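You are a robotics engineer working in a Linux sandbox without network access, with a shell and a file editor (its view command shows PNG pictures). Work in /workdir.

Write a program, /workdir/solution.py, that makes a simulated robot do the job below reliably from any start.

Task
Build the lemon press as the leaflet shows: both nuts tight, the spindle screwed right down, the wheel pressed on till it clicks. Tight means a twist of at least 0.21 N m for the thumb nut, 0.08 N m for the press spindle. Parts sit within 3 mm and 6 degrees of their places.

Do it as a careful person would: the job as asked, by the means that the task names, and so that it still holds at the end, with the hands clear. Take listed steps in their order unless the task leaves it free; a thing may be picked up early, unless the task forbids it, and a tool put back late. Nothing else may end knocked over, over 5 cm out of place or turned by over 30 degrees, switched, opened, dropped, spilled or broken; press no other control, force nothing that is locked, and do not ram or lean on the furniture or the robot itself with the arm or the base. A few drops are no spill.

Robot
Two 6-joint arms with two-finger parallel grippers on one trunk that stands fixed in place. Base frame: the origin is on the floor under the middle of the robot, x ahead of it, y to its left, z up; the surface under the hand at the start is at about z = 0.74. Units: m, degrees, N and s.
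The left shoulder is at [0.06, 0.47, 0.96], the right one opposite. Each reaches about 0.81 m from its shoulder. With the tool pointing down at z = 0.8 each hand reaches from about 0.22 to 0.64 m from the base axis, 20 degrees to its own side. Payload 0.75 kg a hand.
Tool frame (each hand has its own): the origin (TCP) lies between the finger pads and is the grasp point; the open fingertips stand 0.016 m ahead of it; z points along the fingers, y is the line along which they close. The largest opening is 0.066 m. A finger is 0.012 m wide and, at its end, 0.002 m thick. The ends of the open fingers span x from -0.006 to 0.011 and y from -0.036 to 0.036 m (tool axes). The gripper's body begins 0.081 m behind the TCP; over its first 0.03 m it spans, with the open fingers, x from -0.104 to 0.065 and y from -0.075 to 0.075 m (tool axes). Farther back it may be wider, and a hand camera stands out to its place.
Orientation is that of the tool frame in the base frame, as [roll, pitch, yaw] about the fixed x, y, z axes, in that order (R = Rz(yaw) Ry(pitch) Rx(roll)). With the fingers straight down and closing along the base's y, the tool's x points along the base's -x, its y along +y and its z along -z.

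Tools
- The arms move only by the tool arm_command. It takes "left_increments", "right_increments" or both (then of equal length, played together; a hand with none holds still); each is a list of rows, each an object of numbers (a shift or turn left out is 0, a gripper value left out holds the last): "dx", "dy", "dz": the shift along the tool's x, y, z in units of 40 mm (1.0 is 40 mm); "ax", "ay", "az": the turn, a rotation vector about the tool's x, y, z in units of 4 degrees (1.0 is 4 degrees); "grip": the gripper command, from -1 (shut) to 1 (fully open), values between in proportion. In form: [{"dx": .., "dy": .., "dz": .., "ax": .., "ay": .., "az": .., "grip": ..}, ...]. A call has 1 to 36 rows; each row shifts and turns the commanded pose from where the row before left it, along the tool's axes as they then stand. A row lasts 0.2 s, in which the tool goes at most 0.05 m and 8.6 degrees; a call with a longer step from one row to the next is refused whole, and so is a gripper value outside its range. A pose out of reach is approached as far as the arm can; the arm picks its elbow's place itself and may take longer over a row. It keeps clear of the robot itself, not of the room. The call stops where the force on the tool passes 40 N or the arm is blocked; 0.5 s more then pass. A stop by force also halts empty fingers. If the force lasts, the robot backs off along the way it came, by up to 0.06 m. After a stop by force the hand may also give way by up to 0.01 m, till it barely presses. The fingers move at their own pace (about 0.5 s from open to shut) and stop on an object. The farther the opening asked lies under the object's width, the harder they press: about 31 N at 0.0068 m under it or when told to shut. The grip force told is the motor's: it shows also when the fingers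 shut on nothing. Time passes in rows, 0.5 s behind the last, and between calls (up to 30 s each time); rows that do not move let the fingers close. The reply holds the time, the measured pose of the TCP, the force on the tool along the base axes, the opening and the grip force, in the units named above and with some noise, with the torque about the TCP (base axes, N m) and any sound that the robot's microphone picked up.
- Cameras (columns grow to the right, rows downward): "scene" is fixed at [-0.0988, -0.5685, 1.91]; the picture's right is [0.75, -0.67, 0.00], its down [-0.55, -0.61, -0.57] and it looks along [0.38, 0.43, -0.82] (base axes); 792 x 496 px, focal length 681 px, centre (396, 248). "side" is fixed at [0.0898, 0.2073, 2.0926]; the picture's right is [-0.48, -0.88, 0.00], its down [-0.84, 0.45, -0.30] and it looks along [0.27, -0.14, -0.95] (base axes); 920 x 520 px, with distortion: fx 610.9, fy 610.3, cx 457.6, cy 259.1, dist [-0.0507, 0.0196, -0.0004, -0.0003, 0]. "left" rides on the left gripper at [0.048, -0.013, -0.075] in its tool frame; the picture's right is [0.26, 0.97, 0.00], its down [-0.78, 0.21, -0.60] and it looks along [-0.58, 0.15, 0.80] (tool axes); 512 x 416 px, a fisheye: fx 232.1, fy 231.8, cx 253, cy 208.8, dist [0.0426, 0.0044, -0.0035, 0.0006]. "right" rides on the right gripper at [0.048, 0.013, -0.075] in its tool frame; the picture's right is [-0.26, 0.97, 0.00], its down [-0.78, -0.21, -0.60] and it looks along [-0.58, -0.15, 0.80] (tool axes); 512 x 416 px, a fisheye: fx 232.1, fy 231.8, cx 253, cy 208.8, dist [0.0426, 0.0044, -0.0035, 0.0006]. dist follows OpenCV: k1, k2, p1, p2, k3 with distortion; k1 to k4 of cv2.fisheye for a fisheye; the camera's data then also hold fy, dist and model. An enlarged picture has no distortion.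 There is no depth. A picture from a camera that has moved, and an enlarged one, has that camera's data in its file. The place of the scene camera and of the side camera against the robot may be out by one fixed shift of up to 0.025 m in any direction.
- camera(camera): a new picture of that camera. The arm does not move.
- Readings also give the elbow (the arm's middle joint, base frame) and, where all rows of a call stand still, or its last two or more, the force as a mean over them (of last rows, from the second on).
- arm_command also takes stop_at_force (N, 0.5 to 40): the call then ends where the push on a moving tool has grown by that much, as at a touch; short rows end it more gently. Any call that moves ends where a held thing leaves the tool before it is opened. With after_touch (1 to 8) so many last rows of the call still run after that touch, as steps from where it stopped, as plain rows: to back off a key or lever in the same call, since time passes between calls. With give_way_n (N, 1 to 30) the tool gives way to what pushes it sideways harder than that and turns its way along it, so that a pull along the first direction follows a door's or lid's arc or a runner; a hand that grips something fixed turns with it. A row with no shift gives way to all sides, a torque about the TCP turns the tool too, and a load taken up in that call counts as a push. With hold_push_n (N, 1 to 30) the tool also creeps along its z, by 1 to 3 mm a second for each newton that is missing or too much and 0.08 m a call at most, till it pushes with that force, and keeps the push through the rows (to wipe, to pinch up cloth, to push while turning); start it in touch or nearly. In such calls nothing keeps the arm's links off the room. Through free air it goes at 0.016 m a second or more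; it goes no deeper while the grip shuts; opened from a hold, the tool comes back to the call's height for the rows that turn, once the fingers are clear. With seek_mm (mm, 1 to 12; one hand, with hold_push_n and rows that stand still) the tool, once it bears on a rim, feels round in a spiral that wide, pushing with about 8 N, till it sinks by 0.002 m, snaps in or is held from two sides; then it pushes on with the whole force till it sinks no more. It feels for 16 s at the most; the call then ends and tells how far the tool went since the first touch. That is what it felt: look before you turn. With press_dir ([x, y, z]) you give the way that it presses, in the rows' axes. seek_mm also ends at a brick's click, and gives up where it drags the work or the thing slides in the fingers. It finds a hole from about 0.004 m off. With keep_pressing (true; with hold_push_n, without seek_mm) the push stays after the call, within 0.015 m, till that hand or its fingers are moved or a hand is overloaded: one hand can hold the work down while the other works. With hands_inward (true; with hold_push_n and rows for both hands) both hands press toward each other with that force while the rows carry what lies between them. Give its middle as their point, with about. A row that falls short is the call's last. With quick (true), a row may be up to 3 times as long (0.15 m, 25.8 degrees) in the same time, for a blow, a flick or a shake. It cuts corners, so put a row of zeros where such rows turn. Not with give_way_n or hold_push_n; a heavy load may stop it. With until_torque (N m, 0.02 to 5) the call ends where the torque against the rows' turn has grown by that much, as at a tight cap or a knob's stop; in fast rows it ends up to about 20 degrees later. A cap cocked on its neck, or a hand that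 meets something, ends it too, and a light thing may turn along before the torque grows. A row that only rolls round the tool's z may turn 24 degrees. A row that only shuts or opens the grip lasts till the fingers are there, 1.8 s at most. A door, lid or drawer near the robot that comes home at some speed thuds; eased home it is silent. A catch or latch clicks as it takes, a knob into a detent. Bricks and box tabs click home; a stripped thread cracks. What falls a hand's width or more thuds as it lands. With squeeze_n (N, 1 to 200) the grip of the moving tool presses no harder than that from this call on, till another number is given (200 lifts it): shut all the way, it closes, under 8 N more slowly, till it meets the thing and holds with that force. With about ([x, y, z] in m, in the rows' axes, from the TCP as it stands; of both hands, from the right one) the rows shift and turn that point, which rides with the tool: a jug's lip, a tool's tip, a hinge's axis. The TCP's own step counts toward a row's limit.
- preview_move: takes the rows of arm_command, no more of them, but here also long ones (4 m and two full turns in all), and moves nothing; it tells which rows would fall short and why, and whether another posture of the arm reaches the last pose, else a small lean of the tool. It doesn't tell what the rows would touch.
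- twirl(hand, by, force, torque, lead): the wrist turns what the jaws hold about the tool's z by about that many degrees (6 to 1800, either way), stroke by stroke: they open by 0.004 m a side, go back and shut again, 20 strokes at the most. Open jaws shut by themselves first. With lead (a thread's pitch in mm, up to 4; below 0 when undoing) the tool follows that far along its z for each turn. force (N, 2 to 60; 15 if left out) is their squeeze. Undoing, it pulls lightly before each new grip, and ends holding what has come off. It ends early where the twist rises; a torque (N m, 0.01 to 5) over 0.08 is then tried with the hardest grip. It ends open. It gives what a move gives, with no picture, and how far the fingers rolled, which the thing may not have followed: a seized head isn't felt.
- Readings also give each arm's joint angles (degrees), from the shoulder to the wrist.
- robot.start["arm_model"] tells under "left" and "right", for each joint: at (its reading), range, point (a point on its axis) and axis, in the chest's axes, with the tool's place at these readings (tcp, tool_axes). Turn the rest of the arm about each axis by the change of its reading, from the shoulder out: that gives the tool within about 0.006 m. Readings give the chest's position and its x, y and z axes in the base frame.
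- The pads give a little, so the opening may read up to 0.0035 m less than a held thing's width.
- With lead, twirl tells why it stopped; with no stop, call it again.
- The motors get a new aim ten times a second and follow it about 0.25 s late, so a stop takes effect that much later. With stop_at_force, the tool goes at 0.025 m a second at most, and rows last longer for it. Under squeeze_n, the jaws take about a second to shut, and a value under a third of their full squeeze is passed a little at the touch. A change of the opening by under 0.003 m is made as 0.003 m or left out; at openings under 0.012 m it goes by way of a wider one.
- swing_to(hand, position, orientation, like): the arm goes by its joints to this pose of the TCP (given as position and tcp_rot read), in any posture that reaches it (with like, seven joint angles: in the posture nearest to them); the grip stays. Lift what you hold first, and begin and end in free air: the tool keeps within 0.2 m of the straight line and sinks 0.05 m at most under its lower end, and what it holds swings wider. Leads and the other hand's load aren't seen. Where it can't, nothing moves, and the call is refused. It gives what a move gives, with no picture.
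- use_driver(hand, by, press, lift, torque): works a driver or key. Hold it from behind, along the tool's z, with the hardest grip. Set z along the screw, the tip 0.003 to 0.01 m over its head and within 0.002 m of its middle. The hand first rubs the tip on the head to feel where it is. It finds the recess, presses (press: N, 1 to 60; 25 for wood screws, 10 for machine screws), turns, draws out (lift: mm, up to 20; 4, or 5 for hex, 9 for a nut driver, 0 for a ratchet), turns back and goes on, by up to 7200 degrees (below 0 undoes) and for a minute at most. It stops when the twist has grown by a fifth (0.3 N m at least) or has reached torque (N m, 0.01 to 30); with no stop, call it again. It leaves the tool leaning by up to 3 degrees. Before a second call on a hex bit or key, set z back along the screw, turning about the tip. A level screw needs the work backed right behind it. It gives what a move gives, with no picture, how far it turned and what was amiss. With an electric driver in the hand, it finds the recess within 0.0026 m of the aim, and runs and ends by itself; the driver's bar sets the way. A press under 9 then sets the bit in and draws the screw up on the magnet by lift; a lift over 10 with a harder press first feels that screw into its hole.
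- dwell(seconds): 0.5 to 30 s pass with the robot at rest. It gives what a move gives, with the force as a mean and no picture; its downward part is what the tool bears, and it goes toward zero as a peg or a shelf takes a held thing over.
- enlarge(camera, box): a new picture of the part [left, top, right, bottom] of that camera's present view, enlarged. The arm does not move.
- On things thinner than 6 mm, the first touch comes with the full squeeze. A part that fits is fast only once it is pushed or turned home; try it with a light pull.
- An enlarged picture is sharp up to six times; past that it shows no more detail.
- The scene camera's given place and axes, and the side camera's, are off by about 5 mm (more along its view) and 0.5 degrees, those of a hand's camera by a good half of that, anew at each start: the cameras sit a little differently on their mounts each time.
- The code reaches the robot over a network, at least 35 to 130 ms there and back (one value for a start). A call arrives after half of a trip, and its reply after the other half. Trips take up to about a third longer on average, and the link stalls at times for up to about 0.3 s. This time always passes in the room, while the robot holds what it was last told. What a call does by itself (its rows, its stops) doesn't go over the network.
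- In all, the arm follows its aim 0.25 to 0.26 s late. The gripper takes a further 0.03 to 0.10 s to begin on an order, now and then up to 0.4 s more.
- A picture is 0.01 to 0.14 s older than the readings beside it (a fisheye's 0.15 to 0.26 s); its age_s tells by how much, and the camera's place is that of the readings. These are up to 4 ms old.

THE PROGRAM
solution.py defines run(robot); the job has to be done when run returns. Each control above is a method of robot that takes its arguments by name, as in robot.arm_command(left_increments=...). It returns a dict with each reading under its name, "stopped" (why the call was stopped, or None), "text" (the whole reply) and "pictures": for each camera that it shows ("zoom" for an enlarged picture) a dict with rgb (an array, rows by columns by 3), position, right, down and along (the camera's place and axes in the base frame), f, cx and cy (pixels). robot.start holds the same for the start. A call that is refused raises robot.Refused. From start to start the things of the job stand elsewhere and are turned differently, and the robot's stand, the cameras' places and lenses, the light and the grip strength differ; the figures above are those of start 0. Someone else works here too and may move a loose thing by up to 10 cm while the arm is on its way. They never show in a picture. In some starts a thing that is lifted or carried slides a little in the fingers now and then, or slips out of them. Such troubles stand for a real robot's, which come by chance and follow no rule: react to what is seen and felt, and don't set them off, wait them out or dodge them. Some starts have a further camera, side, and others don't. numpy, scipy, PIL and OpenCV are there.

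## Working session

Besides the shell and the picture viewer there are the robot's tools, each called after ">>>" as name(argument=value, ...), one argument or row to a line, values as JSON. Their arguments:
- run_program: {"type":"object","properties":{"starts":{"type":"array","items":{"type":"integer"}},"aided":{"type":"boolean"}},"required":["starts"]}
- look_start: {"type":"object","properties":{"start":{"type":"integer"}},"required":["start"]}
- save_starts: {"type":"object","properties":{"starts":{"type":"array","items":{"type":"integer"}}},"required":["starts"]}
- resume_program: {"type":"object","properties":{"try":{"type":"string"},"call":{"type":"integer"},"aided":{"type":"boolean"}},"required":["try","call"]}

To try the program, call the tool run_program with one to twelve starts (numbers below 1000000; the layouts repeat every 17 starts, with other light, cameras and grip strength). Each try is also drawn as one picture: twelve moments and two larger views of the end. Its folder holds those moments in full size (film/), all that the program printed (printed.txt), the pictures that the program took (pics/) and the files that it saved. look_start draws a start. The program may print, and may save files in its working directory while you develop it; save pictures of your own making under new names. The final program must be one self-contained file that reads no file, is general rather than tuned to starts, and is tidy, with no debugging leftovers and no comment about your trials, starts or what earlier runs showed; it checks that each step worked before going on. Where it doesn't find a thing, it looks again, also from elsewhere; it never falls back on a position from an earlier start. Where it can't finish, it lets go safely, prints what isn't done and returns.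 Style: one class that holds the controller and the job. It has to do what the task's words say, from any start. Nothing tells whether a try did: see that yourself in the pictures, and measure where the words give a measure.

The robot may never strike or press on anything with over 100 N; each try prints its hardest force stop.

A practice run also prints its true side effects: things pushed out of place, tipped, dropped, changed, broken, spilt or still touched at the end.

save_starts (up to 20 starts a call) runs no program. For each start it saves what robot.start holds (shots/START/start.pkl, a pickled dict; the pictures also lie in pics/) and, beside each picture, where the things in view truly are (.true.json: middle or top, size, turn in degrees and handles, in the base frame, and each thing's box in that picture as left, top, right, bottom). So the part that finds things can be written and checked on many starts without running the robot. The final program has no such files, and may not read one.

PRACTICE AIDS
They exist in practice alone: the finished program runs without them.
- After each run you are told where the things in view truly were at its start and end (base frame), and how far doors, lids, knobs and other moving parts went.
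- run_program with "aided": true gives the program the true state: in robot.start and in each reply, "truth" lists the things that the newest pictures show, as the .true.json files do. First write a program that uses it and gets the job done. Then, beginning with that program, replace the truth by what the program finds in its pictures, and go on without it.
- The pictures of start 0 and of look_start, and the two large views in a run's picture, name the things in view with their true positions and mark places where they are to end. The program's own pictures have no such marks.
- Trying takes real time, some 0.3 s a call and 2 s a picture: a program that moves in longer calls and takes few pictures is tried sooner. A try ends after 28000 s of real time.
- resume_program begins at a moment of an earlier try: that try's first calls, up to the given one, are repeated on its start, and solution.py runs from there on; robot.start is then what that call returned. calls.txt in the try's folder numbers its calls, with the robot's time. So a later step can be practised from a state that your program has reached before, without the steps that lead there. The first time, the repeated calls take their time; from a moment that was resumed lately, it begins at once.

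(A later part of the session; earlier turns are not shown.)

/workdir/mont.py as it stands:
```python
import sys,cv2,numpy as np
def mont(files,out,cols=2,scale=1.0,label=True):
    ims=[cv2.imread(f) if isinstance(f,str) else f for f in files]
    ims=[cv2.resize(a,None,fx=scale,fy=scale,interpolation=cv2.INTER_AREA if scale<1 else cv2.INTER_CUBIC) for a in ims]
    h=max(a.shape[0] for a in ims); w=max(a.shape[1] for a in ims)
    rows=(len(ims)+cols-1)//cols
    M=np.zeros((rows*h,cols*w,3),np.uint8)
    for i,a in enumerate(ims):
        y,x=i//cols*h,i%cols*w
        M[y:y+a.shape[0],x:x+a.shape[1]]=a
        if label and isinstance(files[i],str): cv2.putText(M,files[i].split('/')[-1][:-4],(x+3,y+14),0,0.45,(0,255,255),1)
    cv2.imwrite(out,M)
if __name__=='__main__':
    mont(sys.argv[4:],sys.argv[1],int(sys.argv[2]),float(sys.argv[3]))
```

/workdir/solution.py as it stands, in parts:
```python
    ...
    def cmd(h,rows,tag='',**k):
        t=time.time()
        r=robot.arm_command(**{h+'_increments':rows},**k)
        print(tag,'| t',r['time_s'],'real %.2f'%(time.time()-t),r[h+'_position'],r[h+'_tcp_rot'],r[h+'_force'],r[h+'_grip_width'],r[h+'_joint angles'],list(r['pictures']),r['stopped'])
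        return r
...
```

>>> run_program(
  starts=[9],
)

```text
start 9: the program ran to its end; ended at 29 s after 35 calls; force stops 0; side effects: none; picture: runs/003_start9/film.png
truly, at the start (base frame, m): press base middle [0.45, 0.054, 0.808], turned -88.0 degrees; juice pan middle [0.365, -0.183, 0.75], turned -89.0 degrees; stave middle [0.317, 0.382, 0.777], turned -95.0 degrees; stave middle [0.314, 0.349, 0.777], turned -95.0 degrees; stave middle [0.31, 0.315, 0.777], turned -95.0 degrees; stave middle [0.307, 0.281, 0.777], turned -95.0 degrees; stave middle [0.304, 0.247, 0.777], turned -95.0 degrees; stave middle [0.368, 0.378, 0.777], turned -95.0 degrees; stave middle [0.365, 0.344, 0.777], turned -95.0 degrees; stave middle [0.362, 0.31, 0.777], turned -95.0 degrees; stave middle [0.359, 0.276, 0.777], turned -95.0 degrees; stave middle [0.356, 0.242, 0.777], turned -95.0 degrees; spacer tube middle [0.631, -0.181, 0.792], turned -70.0 degrees; spacer tube middle [0.65, -0.233, 0.792], turned -70.0 degrees; hoop middle [0.502, 0.294, 0.747], turned 75.0 degrees; press ram middle [0.544, 0.431, 0.774], turned -117.0 degrees
truly, at the end (base frame, m): press base middle [0.45, 0.054, 0.808], turned -88.0 degrees; juice pan middle [0.365, -0.183, 0.75], turned -89.0 degrees; stave middle [0.317, 0.382, 0.777], turned -95.0 degrees; stave middle [0.314, 0.349, 0.777], turned -95.0 degrees; stave middle [0.31, 0.315, 0.777], turned -95.0 degrees; stave middle [0.307, 0.281, 0.777], turned -95.0 degrees; stave middle [0.304, 0.247, 0.777], turned -95.0 degrees; stave middle [0.368, 0.378, 0.777], turned -95.0 degrees; stave middle [0.365, 0.344, 0.777], turned -95.0 degrees; stave middle [0.362, 0.31, 0.777], turned -95.0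 degrees; stave middle [0.359, 0.276, 0.777], turned -95.0 degrees; stave middle [0.356, 0.242, 0.777], turned -95.0 degrees; spacer tube middle [0.631, -0.181, 0.792], turned -70.0 degrees; spacer tube middle [0.65, -0.233, 0.792], turned -70.0 degrees; hoop middle [0.502, 0.294, 0.747], turned 75.0 degrees; press ram middle [0.544, 0.431, 0.774], turned -117.0 degrees
45 [0.3121, 0.1643, 1.0414] [179.5, -0.5, -180.0] [-1.6, 2.2, -2.2] 0.0659 [50.5, 7.6, 0.0, 83.9, 0.1, 89.2, 50.4] [] None
down40 | t 23.4 real 0.74 [0.3123, 0.1636, 1.0088] [-179.8, 0.1, 179.9] [-0.2, -1.1, 2.1] 0.0659 [50.5, 7.7, 0.0, 90.1, 0.1, 82.0, 50.4] [] None
up40 | t 24.4 real 0.86 [0.3113, 0.1636, 1.0403] [179.5, -0.5, 180.0] [-2.1, 2.5, -1.2] 0.0659 [50.6, 7.7, 0.0, 84.1, 0.1, 88.9, 50.5] [] None
still | t 25.6 real 0.86 [0.3115, 0.1634, 1.0412] [179.5, -0.4, 180.0] [-1.1, 2.5, -3.0] 0.0659 [50.6, 7.7, 0.0, 83.9, 0.1, 89.0, 50.5] [] None
1.2954425811767578 time_s: 27.2
left_position: [0.3115, 0.1632, 1.0416]
left_tcp_rot: [179.6, -0.4, 179.9]
left_force: [-0.9, 2.1, -2.5]
left_mean force: [-1.67, 2.35, -1.98]
left_ft_torque: [-0.08, -0.11, -0.05]
left_grip_width: 0.0659
left_grip_force: 0.0
left_joint angles: [50.6, 7.7, 0.0, 83.9, 0.1, 89.1, 50.5]
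left_elbow: [0.1229, 0.393, 1.2491]
right_position: [0.3237, -0.1427, 1.0387]
right_tcp_rot: [-179.2, -0.4, -179.9]
right_force: [0.5, -0.4, 0.0]
right_mean force: [0.1, -0.12, -0.07]
right_ft_torque: [-0.01, 0.02, -0.02]
right_grip_width: 0.0659
right_grip_force: 0.1
right_joint angles: [51.2, 12.6, 0.0, 77.7, -0.2, 90.6, 51.1]
right_elbow: [0.137, -0.374, 1.24]
chest position: [0.0, -0.0001, 0.9602]
chest axes: [[1.0, 0.0, 0.0], [0.0, 1.0, 0.0], [0.0, 0.0, 1.0]]
0.9890151023864746 taken
0.8045182228088379 2.25 times; it has an f, cx and cy of its own
0.21982359886169434 {'stopped': None, 'text': 'left hand would fall short: row 1 (row 1: the arm is stretched; short by 0.215 m and 0.0 degrees; no clear posture reaches the last pose from here)', 'left hand would fall short': 'row 1 (row 1: the arm is stretched; short by 0.215 m and 0.0 degrees; no clear posture reaches the last pose from here)', 'pictures': {}}
0.8246510028839111 time_s: 28.7
left_position: [0.3496, 0.2476, 0.9879]
left_tcp_rot: [178.8, -1.7, 179.8]
left_force: [4.1, -3.3, 1.2]
left_ft_torque: [0.07, 0.12, 0.01]
left_grip_width: 0.0659
left_grip_force: 0.0
left_joint angles: [37.5, 4.0, 0.0, 99.1, 0.1, 79.1, 37.2]
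left_elbow: [0.1239, 0.421, 1.2551]
right_position: [0.3237, -0.1427, 1.0387]
right_tcp_rot: [-179.2, -0.4, -179.9]
right_force: [0.0, -1.1, 0.2]
right_ft_torque: [0.04, 0.01, 0.0]
right_grip_width: 0.0659
right_grip_force: 0.0
right_joint angles: [51.2, 12.6, 0.0, 77.7, -0.2, 90.6, 51.1]
right_elbow: [0.137, -0.374, 1.24]
chest position: [0.0, -0.0001, 0.9602]
chest axes: [[1.0, 0.0, 0.0], [0.0, 1.0, 0.0], [0.0, 0.0, 1.0]]
```

```bash
cd /workdir; cat runs/003_start9/printed.txt | cut -c1-260; ls runs/003_start9/pics | wc -l
```

```text
zero | t 0.8 real 0.56 [0.3138, 0.1648, 1.0427] [179.6, -0.3, 180.0] [-0.5, 0.1, 0.8] 0.0659 [50.3, 7.7, 0.0, 83.6, 0.0, 89.3, 50.2] [] None
time_s: 0.8
left_position: [0.3138, 0.1648, 1.0427]
left_tcp_rot: [179.6, -0.3, 180.0]
left_force: [-0.5, 0.1, 0.8]
left_mean force: [0.45, -0.2, 0.47]
left_ft_torque: [0.03, -0.01, 0.04]
left_grip_width: 0.0659
left_grip_force: 0.1
left_joint angles: [50.3, 7.7, 0.0, 83.6, 0.0, 89.3, 50.2]
left_elbow: [0.123, 0.394, 1.249]
right_position: [0.3242, -0.1429, 1.0386]
right_tcp_rot: [-179.3, -0.4, 180.0]
right_force: [0.0, -0.8, -1.0]
right_mean force: [-0.13, -0.63, -0.4]
right_ft_torque: [0.08, -0.03, 0.02]
right_grip_width: 0.0659
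right_grip_force: 0.1
right_joint angles: [51.1, 12.6, 0.0, 77.7, -0.1, 90.5, 51.0]
right_elbow: [0.137, -0.374, 1.24]
left joints allow a turn about the tool's z of: [220.0, -120.0]
chest position: [0.0, -0.0001, 0.9602]
chest axes: [[1.0, 0.0, 0.0], [0.0, 1.0, 0.0], [0.0, 0.0, 1.0]]
dict_keys(['stopped', 'text', 'time_s', 'left_position', 'left_tcp_rot', 'left_force', 'left_mean force', 'left_ft_torque', 'left_grip_width', 'left_grip_force', 'left_joint angles', 'left_elbow', 'right_position', 'right_tcp_rot', 'right_force', 'right_mean f
zero | t 1.6 real 0.55 [0.3138, 0.1648, 1.0427] [179.6, -0.4, 180.0] [0.4, 0.0, 0.3] 0.0659 [50.3, 7.7, 0.0, 83.6, 0.0, 89.3, 50.2] [] None
zero | t 2.5 real 0.57 [0.3138, 0.1648, 1.0427] [179.6, -0.4, 180.0] [1.1, -1.2, -0.2] 0.0659 [50.3, 7.7, 0.0, 83.6, 0.0, 89.3, 50.2] [] None
x+1mm | t 3.3 real 0.68 [0.3139, 0.1648, 1.0427] [179.6, -0.4, 180.0] [-0.5, 1.0, -1.4] 0.0659 [50.3, 7.7, 0.0, 83.6, 0.0, 89.3, 50.2] [] None
x+1mm | t 4.1 real 0.71 [0.3144, 0.1652, 1.043] [179.6, -0.3, -180.0] [-1.4, 1.8, -1.7] 0.0659 [50.1, 7.7, 0.0, 83.6, 0.0, 89.3, 50.1] [] None
x+1mm | t 5.0 real 0.60 [0.3157, 0.1658, 1.0433] [179.7, -0.3, 180.0] [-3.1, 2.9, -2.4] 0.0659 [50.0, 7.7, 0.0, 83.5, 0.0, 89.3, 49.9] [] None
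x+1mm | t 5.8 real 0.46 [0.3167, 0.1653, 1.0454] [179.9, -0.1, 180.0] [-3.2, 3.3, -3.1] 0.0659 [49.9, 7.7, 0.0, 83.2, 0.0, 89.3, 49.8] [] None
x+1mm | t 6.6 real 0.92 [0.3175, 0.1657, 1.0455] [179.9, -0.1, 180.0] [-2.0, 2.9, -1.7] 0.0659 [49.8, 7.7, 0.0, 83.1, 0.0, 89.3, 49.7] [] None
x+1mm | t 7.4 real 0.52 [0.3178, 0.166, 1.0454] [179.9, -0.1, 180.0] [-2.8, 1.8, -0.4] 0.0659 [49.7, 7.7, 0.0, 83.1, 0.0, 89.3, 49.6] [] None
x-1mm | t 8.3 real 0.70 [0.3179, 0.166, 1.0454] [179.9, -0.1, 180.0] [-1.3, 1.2, 0.7] 0.0659 [49.6, 7.7, 0.0, 83.1, 0.0, 89.4, 49.6] [] None
x-1mm | t 9.1 real 0.54 [0.3178, 0.166, 1.0453] [179.9, -0.1, 180.0] [-0.8, 0.8, 0.8] 0.0659 [49.7, 7.7, 0.0, 83.1, 0.0, 89.3, 49.6] [] None
x-1mm | t 9.9 real 0.50 [0.3178, 0.166, 1.0452] [179.9, -0.1, 180.0] [0.5, 0.4, 0.5] 0.0659 [49.7, 7.7, 0.0, 83.1, 0.0, 89.3, 49.6] [] None
x-1mm | t 10.8 real 0.72 [0.3171, 0.1652, 1.045] [179.9, -0.1, 180.0] [2.2, -1.1, 1.4] 0.0659 [49.8, 7.7, 0.0, 83.1, 0.1, 89.4, 49.8] [] None
x-1mm | t 11.6 real 0.73 [0.3165, 0.1651, 1.0443] [179.8, -0.2, 180.0] [2.6, -2.2, 1.7] 0.0659 [49.9, 7.7, 0.0, 83.2, 0.1, 89.3, 49.8] [] None
x-1mm | t 12.4 real 1.13 [0.3152, 0.1646, 1.044] [179.7, -0.2, -180.0] [1.7, -1.2, 1.2] 0.0659 [50.1, 7.7, 0.0, 83.3, 0.1, 89.3, 50.0] [] None
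x-1mm | t 13.2 real 0.58 [0.3143, 0.1646, 1.0436] [179.7, -0.3, 179.9] [1.7, -2.5, 2.2] 0.0659 [50.2, 7.7, 0.0, 83.4, 0.1, 89.3, 50.1] [] None
x-1mm | t 14.1 real 0.55 [0.3133, 0.1646, 1.0426] [179.5, -0.5, 179.9] [3.0, -2.4, 0.9] 0.0659 [50.3, 7.7, 0.0, 83.6, 0.1, 89.3, 50.2] [] None
y+1mm | t 14.9 real 0.64 [0.3127, 0.1651, 1.0416] [179.4, -0.6, 179.9] [1.4, -3.2, 1.9] 0.0659 [50.3, 7.7, 0.0, 83.8, 0.1, 89.3, 50.2] [] None
y+1mm | t 15.7 real 0.46 [0.3127, 0.1653, 1.0404] [179.3, -0.6, 179.9] [1.7, -2.9, 2.2] 0.0659 [50.3, 7.7, 0.0, 84.0, 0.1, 89.2, 50.2] [] None
y+1mm | t 16.5 real 0.50 [0.3119, 0.166, 1.039] [179.1, -0.8, 179.9] [2.0, -3.8, 2.1] 0.0659 [50.3, 7.7, 0.0, 84.3, 0.1, 89.2, 50.2] [] None
y+1mm | t 17.4 real 0.55 [0.3118, 0.1662, 1.0388] [179.1, -0.8, 180.0] [3.2, -3.6, 1.2] 0.0659 [50.3, 7.7, 0.0, 84.4, 0.1, 89.2, 50.2] [] None
y-1mm | t 18.2 real 1.12 [0.3118, 0.1663, 1.0388] [179.0, -0.8, 180.0] [3.4, -3.2, 1.4] 0.0659 [50.3, 7.7, 0.0, 84.4, 0.1, 89.2, 50.2] [] None
y-1mm | t 19.0 real 0.89 [0.3118, 0.1664, 1.0388] [179.1, -0.8, 180.0] [1.8, -1.7, 0.8] 0.0659 [50.3, 7.7, 0.0, 84.4, 0.1, 89.2, 50.2] [] None
y-1mm | t 19.8 real 0.52 [0.3118, 0.1663, 1.0389] [179.1, -0.8, 180.0] [-0.7, 0.9, -1.5] 0.0659 [50.3, 7.6, 0.0, 84.4, 0.1, 89.2, 50.2] [] None
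y-1mm | t 20.6 real 0.48 [0.3116, 0.1661, 1.0391] [179.1, -0.8, 180.0] [-1.0, 2.5, -1.4] 0.0659 [50.3, 7.6, 0.0, 84.4, 0.1, 89.2, 50.2] [] None
y-1mm | t 21.5 real 0.48 [0.3118, 0.1658, 1.0398] [179.2, -0.7, 179.9] [-2.0, 3.1, -2.0] 0.0659 [50.4, 7.6, 0.0, 84.3, 0.1, 89.2, 50.2] [] None
y-1mm | t 22.3 real 0.45 [0.3121, 0.1643, 1.0414] [179.5, -0.5, -180.0] [-1.6, 2.2, -2.2] 0.0659 [50.5, 7.6, 0.0, 83.9, 0.1, 89.2, 50.4] [] None
down40 | t 23.4 real 0.74 [0.3123, 0.1636, 1.0088] [-179.8, 0.1, 179.9] [-0.2, -1.1, 2.1] 0.0659 [50.5, 7.7, 0.0, 90.1, 0.1, 82.0, 50.4] [] None
up40 | t 24.4 real 0.86 [0.3113, 0.1636, 1.0403] [179.5, -0.5, 180.0] [-2.1, 2.5, -1.2] 0.0659 [50.6, 7.7, 0.0, 84.1, 0.1, 88.9, 50.5] [] None
still | t 25.6 real 0.86 [0.3115, 0.1634, 1.0412] [179.5, -0.4, 180.0] [-1.1, 2.5, -3.0] 0.0659 [50.6, 7.7, 0.0, 83.9, 0.1, 89.0, 50.5] [] None
1.2954425811767578 time_s: 27.2
left_position: [0.3115, 0.1632, 1.0416]
left_tcp_rot: [179.6, -0.4, 179.9]
left_force: [-0.9, 2.1, -2.5]
left_mean force: [-1.67, 2.35, -1.98]
left_ft_torque: [-0.08, -0.11, -0.05]
left_grip_width: 0.0659
left_grip_force: 0.0
left_joint angles: [50.6, 7.7, 0.0, 83.9, 0.1, 89.1, 50.5]
left_elbow: [0.1229, 0.393, 1.2491]
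right_position: [0.3237, -0.1427, 1.0387]
right_tcp_rot: [-179.2, -0.4, -179.9]
right_force: [0.5, -0.4, 0.0]
right_mean force: [0.1, -0.12, -0.07]
right_ft_torque: [-0.01, 0.02, -0.02]
right_grip_width: 0.0659
right_grip_force: 0.1
right_joint angles: [51.2, 12.6, 0.0, 77.7, -0.2, 90.6, 51.1]
right_elbow: [0.137, -0.374, 1.24]
chest position: [0.0, -0.0001, 0.9602]
chest axes: [[1.0, 0.0, 0.0], [0.0, 1.0, 0.0], [0.0, 0.0, 1.0]]
0.9890151023864746 taken
0.8045182228088379 2.25 times; it has an f, cx and cy of its own
0.21982359886169434 {'stopped': None, 'text': 'left hand would fall short: row 1 (row 1: the arm is stretched; short by 0.215 m and 0.0 degrees; no clear posture reaches the last pose from here)', 'left hand would fall short': 'row 1 (row 1: the arm is stretch
0.8246510028839111 time_s: 28.7
left_position: [0.3496, 0.2476, 0.9879]
left_tcp_rot: [178.8, -1.7, 179.8]
left_force: [4.1, -3.3, 1.2]
left_ft_torque: [0.07, 0.12, 0.01]
left_grip_width: 0.0659
left_grip_force: 0.0
left_joint angles: [37.5, 4.0, 0.0, 99.1, 0.1, 79.1, 37.2]
left_elbow: [0.1239, 0.421, 1.2551]
right_position: [0.3237, -0.1427, 1.0387]
right_tcp_rot: [-179.2, -0.4, -179.9]
right_force: [0.0, -1.1, 0.2]
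right_ft_torque: [0.04, 0.01, 0.0]
right_grip_width: 0.0659
right_grip_force: 0.0
right_joint angles: [51.2, 12.6, 0.0, 77.7, -0.2, 90.6, 51.1]
right_elbow: [0.137, -0.374, 1.24]
chest position: [0.0, -0.0001, 0.9602]
chest axes: [[1.0, 0.0, 0.0], [0.0, 1.0, 0.0], [0.0, 0.0, 1.0]]
12
```

```bash
cd /workdir
cat > explib.py <<'EOF'
import numpy as np, cv2, pickle, time
from scipy.spatial.transform import Rotation as Rot
def pose(p,rpy):
    T=np.eye(4); T[:3,:3]=Rot.from_euler('xyz',rpy,degrees=True).as_matrix(); T[:3,3]=p; return T
def down(p,yaw=0,pitch=0,roll=0):
    T=pose(p,[180,0,180]); T[:3,:3]=Rot.from_euler('z',yaw,degrees=True).as_matrix()@T[:3,:3]@Rot.from_euler('yx',[pitch,roll],degrees=True).as_matrix(); return T
class X:
    def __init__(s,robot):
        s.r=robot; s.last=robot.start; s.rec=[]
        s.cmd={h:pose(robot.start[h+'_position'],robot.start[h+'_tcp_rot']) for h in ('left','right')}
        s.note('start',robot.start)
    def note(s,tag,r):
        d={k:v for k,v in r.items() if k not in('pictures',)}
        d['tag']=tag; d['cmd']={h:T.copy() for h,T in s.cmd.items()}
        d['pictures']={c:dict(p,rgb=cv2.imencode('.png',p['rgb'])[1]) for c,p in r.get('pictures',{}).items()}
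        s.rec.append(d)
        if 'left_position' in r: s.last=r
        return r
    def swing(s,h,T,tag='swing'):
        r=s.r.swing_to(hand=h,position=T[:3,3].tolist(),orientation=Rot.from_matrix(T[:3,:3]).as_euler('xyz',degrees=True).tolist())
        s.cmd[h]=T.copy(); return s.note(tag,r)
    def rows(s,h,T,step=0.04,ang=8):
        A=s.cmd[h]; d=T[:3,3]-A[:3,3]; w=Rot.from_matrix(A[:3,:3].T@T[:3,:3]).as_rotvec()
        n=int(max(1,np.ceil(np.linalg.norm(d)/step),np.ceil(np.degrees(np.linalg.norm(w))/ang)))
        R=A[:3,:3]; out=[]
        for i in range(n):
            v=R.T@d/n/0.04; a=np.degrees(w)/n/4
            out.append(dict(dx=v[0],dy=v[1],dz=v[2],ax=a[0],ay=a[1],az=a[2])); R=R@Rot.from_rotvec(w/n).as_matrix()
        s.cmd[h]=T.copy()
        return [{k:float(v) for k,v in o.items()} for o in out]
    def move(s,h,T,tag='move',grip=None,still=1,step=0.04,ang=8,**k):
        rows=s.rows(h,T,step,ang)+[{'dx':0.0} for _ in range(still)]
        if grip is not None: rows[0]['grip']=grip
        for i in range(0,len(rows),36):
            r=s.r.arm_command(**{h+'_increments':rows[i:i+36]},**k)
        return s.note(tag,r)
    def grip(s,h,g,tag='grip',**k):
        return s.note(tag,s.r.arm_command(**{h+'_increments':[{'grip':g}]},**k))
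    def cam(s,c,tag='cam'):
        return s.note(tag,s.r.camera(camera=c))
    def zoom(s,c,box,tag='zoom'):
        return s.note(tag,s.r.enlarge(camera=c,box=[int(b) for b in box]))
    def zoom_at(s,c,P,half,tag='zoom'):
        p=s.r.start['pictures'][c]; d=np.array(P)-p['position']; z=d@p['along']
        u=p['cx']+p['f']*(d@p['right'])/z; v=p['cy']+p['f']*(d@p['down'])/z
        H,W=p['rgb'].shape[:2]; hh=half*p['f']/z; hw=hh*W/H
        u=min(max(u,hw),W-hw); v=min(max(v,hh),H-hh)
        return s.zoom(c,[u-hw,v-hh,u+hw,v+hh],tag)
    def save(s,n='rec.pkl'): pickle.dump(s.rec,open(n,'wb'))
EOF
cat > exp1.py <<'EOF'
def run(robot):
    x=X(robot); t0=time.time()
    th={}
    for t in robot.start['truth']: th.setdefault(t['name'],[]).append(t)
    B=np.array(th['press base'][0]['centre']); P=np.array(th['juice pan'][0]['centre'])
    try:
        x.swing('left',down([0.15,0.15,1.05])); x.swing('right',down([0.15,-0.15,1.05]))
        x.cam('scene'); x.cam('side')
        S=np.mean([t['centre'] for t in th['stave']],0); U=np.mean([t['centre'] for t in th['spacer tube']],0)
        for c in ('side','scene'):
            for n,C,hf in [('base',B,0.13),('pan',P,0.09),('rack',S,0.1),('tubes',U,0.09),('hoop',th['hoop'][0]['centre'],0.07),('ram',th['press ram'][0]['centre'],0.07),('right',B+[0.05,-0.4,-0.06],0.2)]:
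                x.zoom_at(c,C,hf,c+'_'+n)
        rng=np.random.default_rng(1)
        for h,sg in(('left',1),('right',-1)):
            x.move(h,down([B[0]-0.1,B[1]+sg*0.1,1.0]))
            for i in range(16):
                yaw=rng.uniform(-100,100)*(i>0)
                T=down([B[0]+rng.uniform(-0.09,-0.01),B[1]+rng.uniform(-0.08,0.08),rng.uniform(0.92,0.98)],yaw,rng.uniform(-8,8),rng.uniform(-8,8))
                x.move(h,T); x.zoom(h,[60,10,450,330],h+'_base')
            x.move(h,down([B[0]-0.1,B[1]+sg*0.1,1.0]))
            x.move(h,down([0.15,0.15*sg,1.05]))
        for h in('left','right'):
            x.move(h,down([0.36,0.2 if h=='left' else -0.3,0.93]))
            for g in (1,0.3,-0.3,-0.7,-1):
                x.grip(h,g); x.cam(h,h+'_fing'); x.zoom(h,[160,100,350,290],h+'_fingz')
            x.zoom_at('scene',np.array(x.last[h+'_position'])+[0,0,0.07],0.13,'hand'); x.zoom_at('side',np.array(x.last[h+'_position'])+[0,0,0.07],0.13,'hand')
    finally:
        x.save(); print(time.time()-t0)
EOF
cat explib.py exp1.py > solution.py
```

```text
(no output)
```

>>> run_program(
  starts=[5,9,13],
  aided=true,
)

```text
start 5: the program ran to its end; ended at 105 s after 124 calls; force stops 0; side effects: none; picture: runs/004_start5/film.png
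truly, at the start (base frame, m): press base middle [0.446, 0.052, 0.808], turned -87.0 degrees; juice pan middle [0.362, -0.186, 0.75], turned -92.0 degrees; stave middle [0.355, 0.379, 0.777], turned -90.0 degrees; stave middle [0.355, 0.345, 0.777], turned -90.0 degrees; stave middle [0.354, 0.311, 0.777], turned -90.0 degrees; stave middle [0.354, 0.277, 0.777], turned -90.0 degrees; stave middle [0.354, 0.243, 0.777], turned -90.0 degrees; stave middle [0.407, 0.379, 0.777], turned -90.0 degrees; stave middle [0.407, 0.345, 0.777], turned -90.0 degrees; stave middle [0.406, 0.311, 0.777], turned -90.0 degrees; stave middle [0.406, 0.277, 0.777], turned -90.0 degrees; stave middle [0.406, 0.243, 0.777], turned -90.0 degrees; spacer tube middle [0.666, -0.169, 0.792], turned -90.0 degrees; spacer tube middle [0.666, -0.224, 0.792], turned -90.0 degrees; hoop middle [0.506, 0.256, 0.747], turned 83.0 degrees; press ram middle [0.567, 0.446, 0.774], turned 46.0 degrees
truly, at the end (base frame, m): press base middle [0.446, 0.052, 0.808], turned -87.0 degrees; juice pan middle [0.362, -0.186, 0.75], turned -92.0 degrees; stave middle [0.355, 0.379, 0.777], turned -90.0 degrees; stave middle [0.355, 0.345, 0.777], turned -90.0 degrees; stave middle [0.354, 0.311, 0.777], turned -90.0 degrees; stave middle [0.354, 0.277, 0.777], turned -90.0 degrees; stave middle [0.354, 0.243, 0.777], turned -90.0 degrees; stave middle [0.407, 0.379, 0.777], turned -90.0 degrees; stave middle [0.407, 0.345, 0.777], turned -90.0 degrees; stave middle [0.406, 0.311, 0.777], turned -90.0 degrees; stave middle [0.406, 0.277, 0.777], turned -90.0 degrees; stave middle [0.406, 0.243, 0.777], turned -90.0 degrees; spacer tube middle [0.666, -0.169, 0.792], turned -90.0 degrees; spacer tube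 middle [0.666, -0.224, 0.792], turned -90.0 degrees; hoop middle [0.506, 0.256, 0.747], turned 83.0 degrees; press ram middle [0.567, 0.446, 0.774], turned 46.0 degrees
119.14037346839905

start 9: the program ran to its end; ended at 105 s after 124 calls; force stops 0; side effects: none; picture: runs/004_start9/film.png
truly, at the start (base frame, m): press base middle [0.45, 0.054, 0.808], turned -88.0 degrees; juice pan middle [0.365, -0.183, 0.75], turned -89.0 degrees; stave middle [0.317, 0.382, 0.777], turned -95.0 degrees; stave middle [0.314, 0.349, 0.777], turned -95.0 degrees; stave middle [0.31, 0.315, 0.777], turned -95.0 degrees; stave middle [0.307, 0.281, 0.777], turned -95.0 degrees; stave middle [0.304, 0.247, 0.777], turned -95.0 degrees; stave middle [0.368, 0.378, 0.777], turned -95.0 degrees; stave middle [0.365, 0.344, 0.777], turned -95.0 degrees; stave middle [0.362, 0.31, 0.777], turned -95.0 degrees; stave middle [0.359, 0.276, 0.777], turned -95.0 degrees; stave middle [0.356, 0.242, 0.777], turned -95.0 degrees; spacer tube middle [0.631, -0.181, 0.792], turned -70.0 degrees; spacer tube middle [0.65, -0.233, 0.792], turned -70.0 degrees; hoop middle [0.502, 0.294, 0.747], turned 75.0 degrees; press ram middle [0.544, 0.431, 0.774], turned -117.0 degrees
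truly, at the end (base frame, m): press base middle [0.45, 0.054, 0.808], turned -88.0 degrees; juice pan middle [0.365, -0.183, 0.75], turned -89.0 degrees; stave middle [0.317, 0.382, 0.777], turned -95.0 degrees; stave middle [0.314, 0.349, 0.777], turned -95.0 degrees; stave middle [0.31, 0.315, 0.777], turned -95.0 degrees; stave middle [0.307, 0.281, 0.777], turned -95.0 degrees; stave middle [0.304, 0.247, 0.777], turned -95.0 degrees; stave middle [0.368, 0.378, 0.777], turned -95.0 degrees; stave middle [0.365, 0.344, 0.777], turned -95.0 degrees; stave middle [0.362, 0.31, 0.777], turned -95.0 degrees; stave middle [0.359, 0.276, 0.777], turned -95.0 degrees; stave middle [0.356, 0.242, 0.777], turned -95.0 degrees; spacer tube middle [0.631, -0.181, 0.792], turned -70.0 degrees; spacer tube middle [0.65, -0.233, 0.792], turned -70.0 degrees; hoop middle [0.502, 0.294, 0.747], turned 75.0 degrees; press ram middle [0.544, 0.431, 0.774], turned -117.0 degrees
123.88709735870361

start 13: the program ran to its end; ended at 107 s after 124 calls; force stops 0; side effects: none; picture: runs/004_start13/film.png
truly, at the start (base frame, m): press base middle [0.454, 0.119, 0.808], turned -88.0 degrees; juice pan middle [0.368, -0.1, 0.75], turned -96.0 degrees; stave middle [0.305, 0.417, 0.777], turned -85.0 degrees; stave middle [0.308, 0.383, 0.777], turned -85.0 degrees; stave middle [0.311, 0.349, 0.777], turned -85.0 degrees; stave middle [0.315, 0.315, 0.777], turned -85.0 degrees; stave middle [0.318, 0.281, 0.777], turned -85.0 degrees; stave middle [0.357, 0.421, 0.777], turned -85.0 degrees; stave middle [0.36, 0.388, 0.777], turned -85.0 degrees; stave middle [0.363, 0.354, 0.777], turned -85.0 degrees; stave middle [0.366, 0.32, 0.777],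 turned -85.0 degrees; stave middle [0.37, 0.286, 0.777], turned -85.0 degrees; spacer tube middle [0.609, -0.101, 0.792], turned -89.0 degrees; spacer tube middle [0.61, -0.156, 0.792], turned -89.0 degrees; hoop middle [0.501, 0.319, 0.747], turned -100.0 degrees; press ram middle [0.534, 0.443, 0.774], turned -85.0 degrees
truly, at the end (base frame, m): press base middle [0.454, 0.119, 0.808], turned -88.0 degrees; juice pan middle [0.368, -0.1, 0.75], turned -96.0 degrees; stave middle [0.305, 0.417, 0.777], turned -85.0 degrees; stave middle [0.308, 0.383, 0.777], turned -85.0 degrees; stave middle [0.311, 0.349, 0.777], turned -85.0 degrees; stave middle [0.315, 0.315, 0.777], turned -85.0 degrees; stave middle [0.318, 0.281, 0.777], turned -85.0 degrees; stave middle [0.357, 0.421, 0.777], turned -85.0 degrees; stave middle [0.36, 0.388, 0.777], turned -85.0 degrees; stave middle [0.363, 0.354, 0.777], turned -85.0 degrees; stave middle [0.366, 0.32, 0.777], turned -85.0 degrees; stave middle [0.37, 0.286, 0.777], turned -85.0 degrees; spacer tube middle [0.609, -0.101, 0.792], turned -89.0 degrees; spacer tube middle [0.61, -0.156, 0.792], turned -89.0 degrees; hoop middle [0.501, 0.319, 0.747], turned -100.0 degrees; press ram middle [0.534, 0.443, 0.774], turned -85.0 degrees
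123.05129671096802
```

```bash
cd /workdir; ls runs
```

```text
002_start9
003_start9
004_start13
004_start5
004_start9
```

```bash
cd /workdir
cat > an.py <<'EOF'
import pickle,cv2,numpy as np
from mont import mont
from scipy.spatial.transform import Rotation as Rot
np.set_printoptions(precision=4,suppress=True,linewidth=160)
def load(run,n='rec.pkl'):
    rec=pickle.load(open(f'/workdir/runs/{run}/{n}','rb'))
    last=None
    for d in rec:
        for p in d['pictures'].values(): p['bgr']=cv2.imdecode(p['rgb'],1)[...,::-1].copy()
        if 'left_position' in d: last=d
        d['read']=last
    return rec
def pics(rec,tag): return [list(d['pictures'].values())[0] for d in rec if d['tag']==tag]
EOF
python3 -c "
from an import *
r=load('004_start5')
mont([pics(r,'side_'+n)[0]['bgr'] for n in 'base pan rack tubes hoop right'.split()],'v/a.png',2,0.9)
r=load('004_start13')
mont([p['bgr'] for p in pics(r,'left_base')[:3]+pics(r,'left_fing')[::2]+pics(r,'left_fingz')[::2]],'v/b.png',3)
mont([p['bgr'] for p in pics(r,'hand')],'v/c.png',2,0.9)
"
```

```text
(no output)
```

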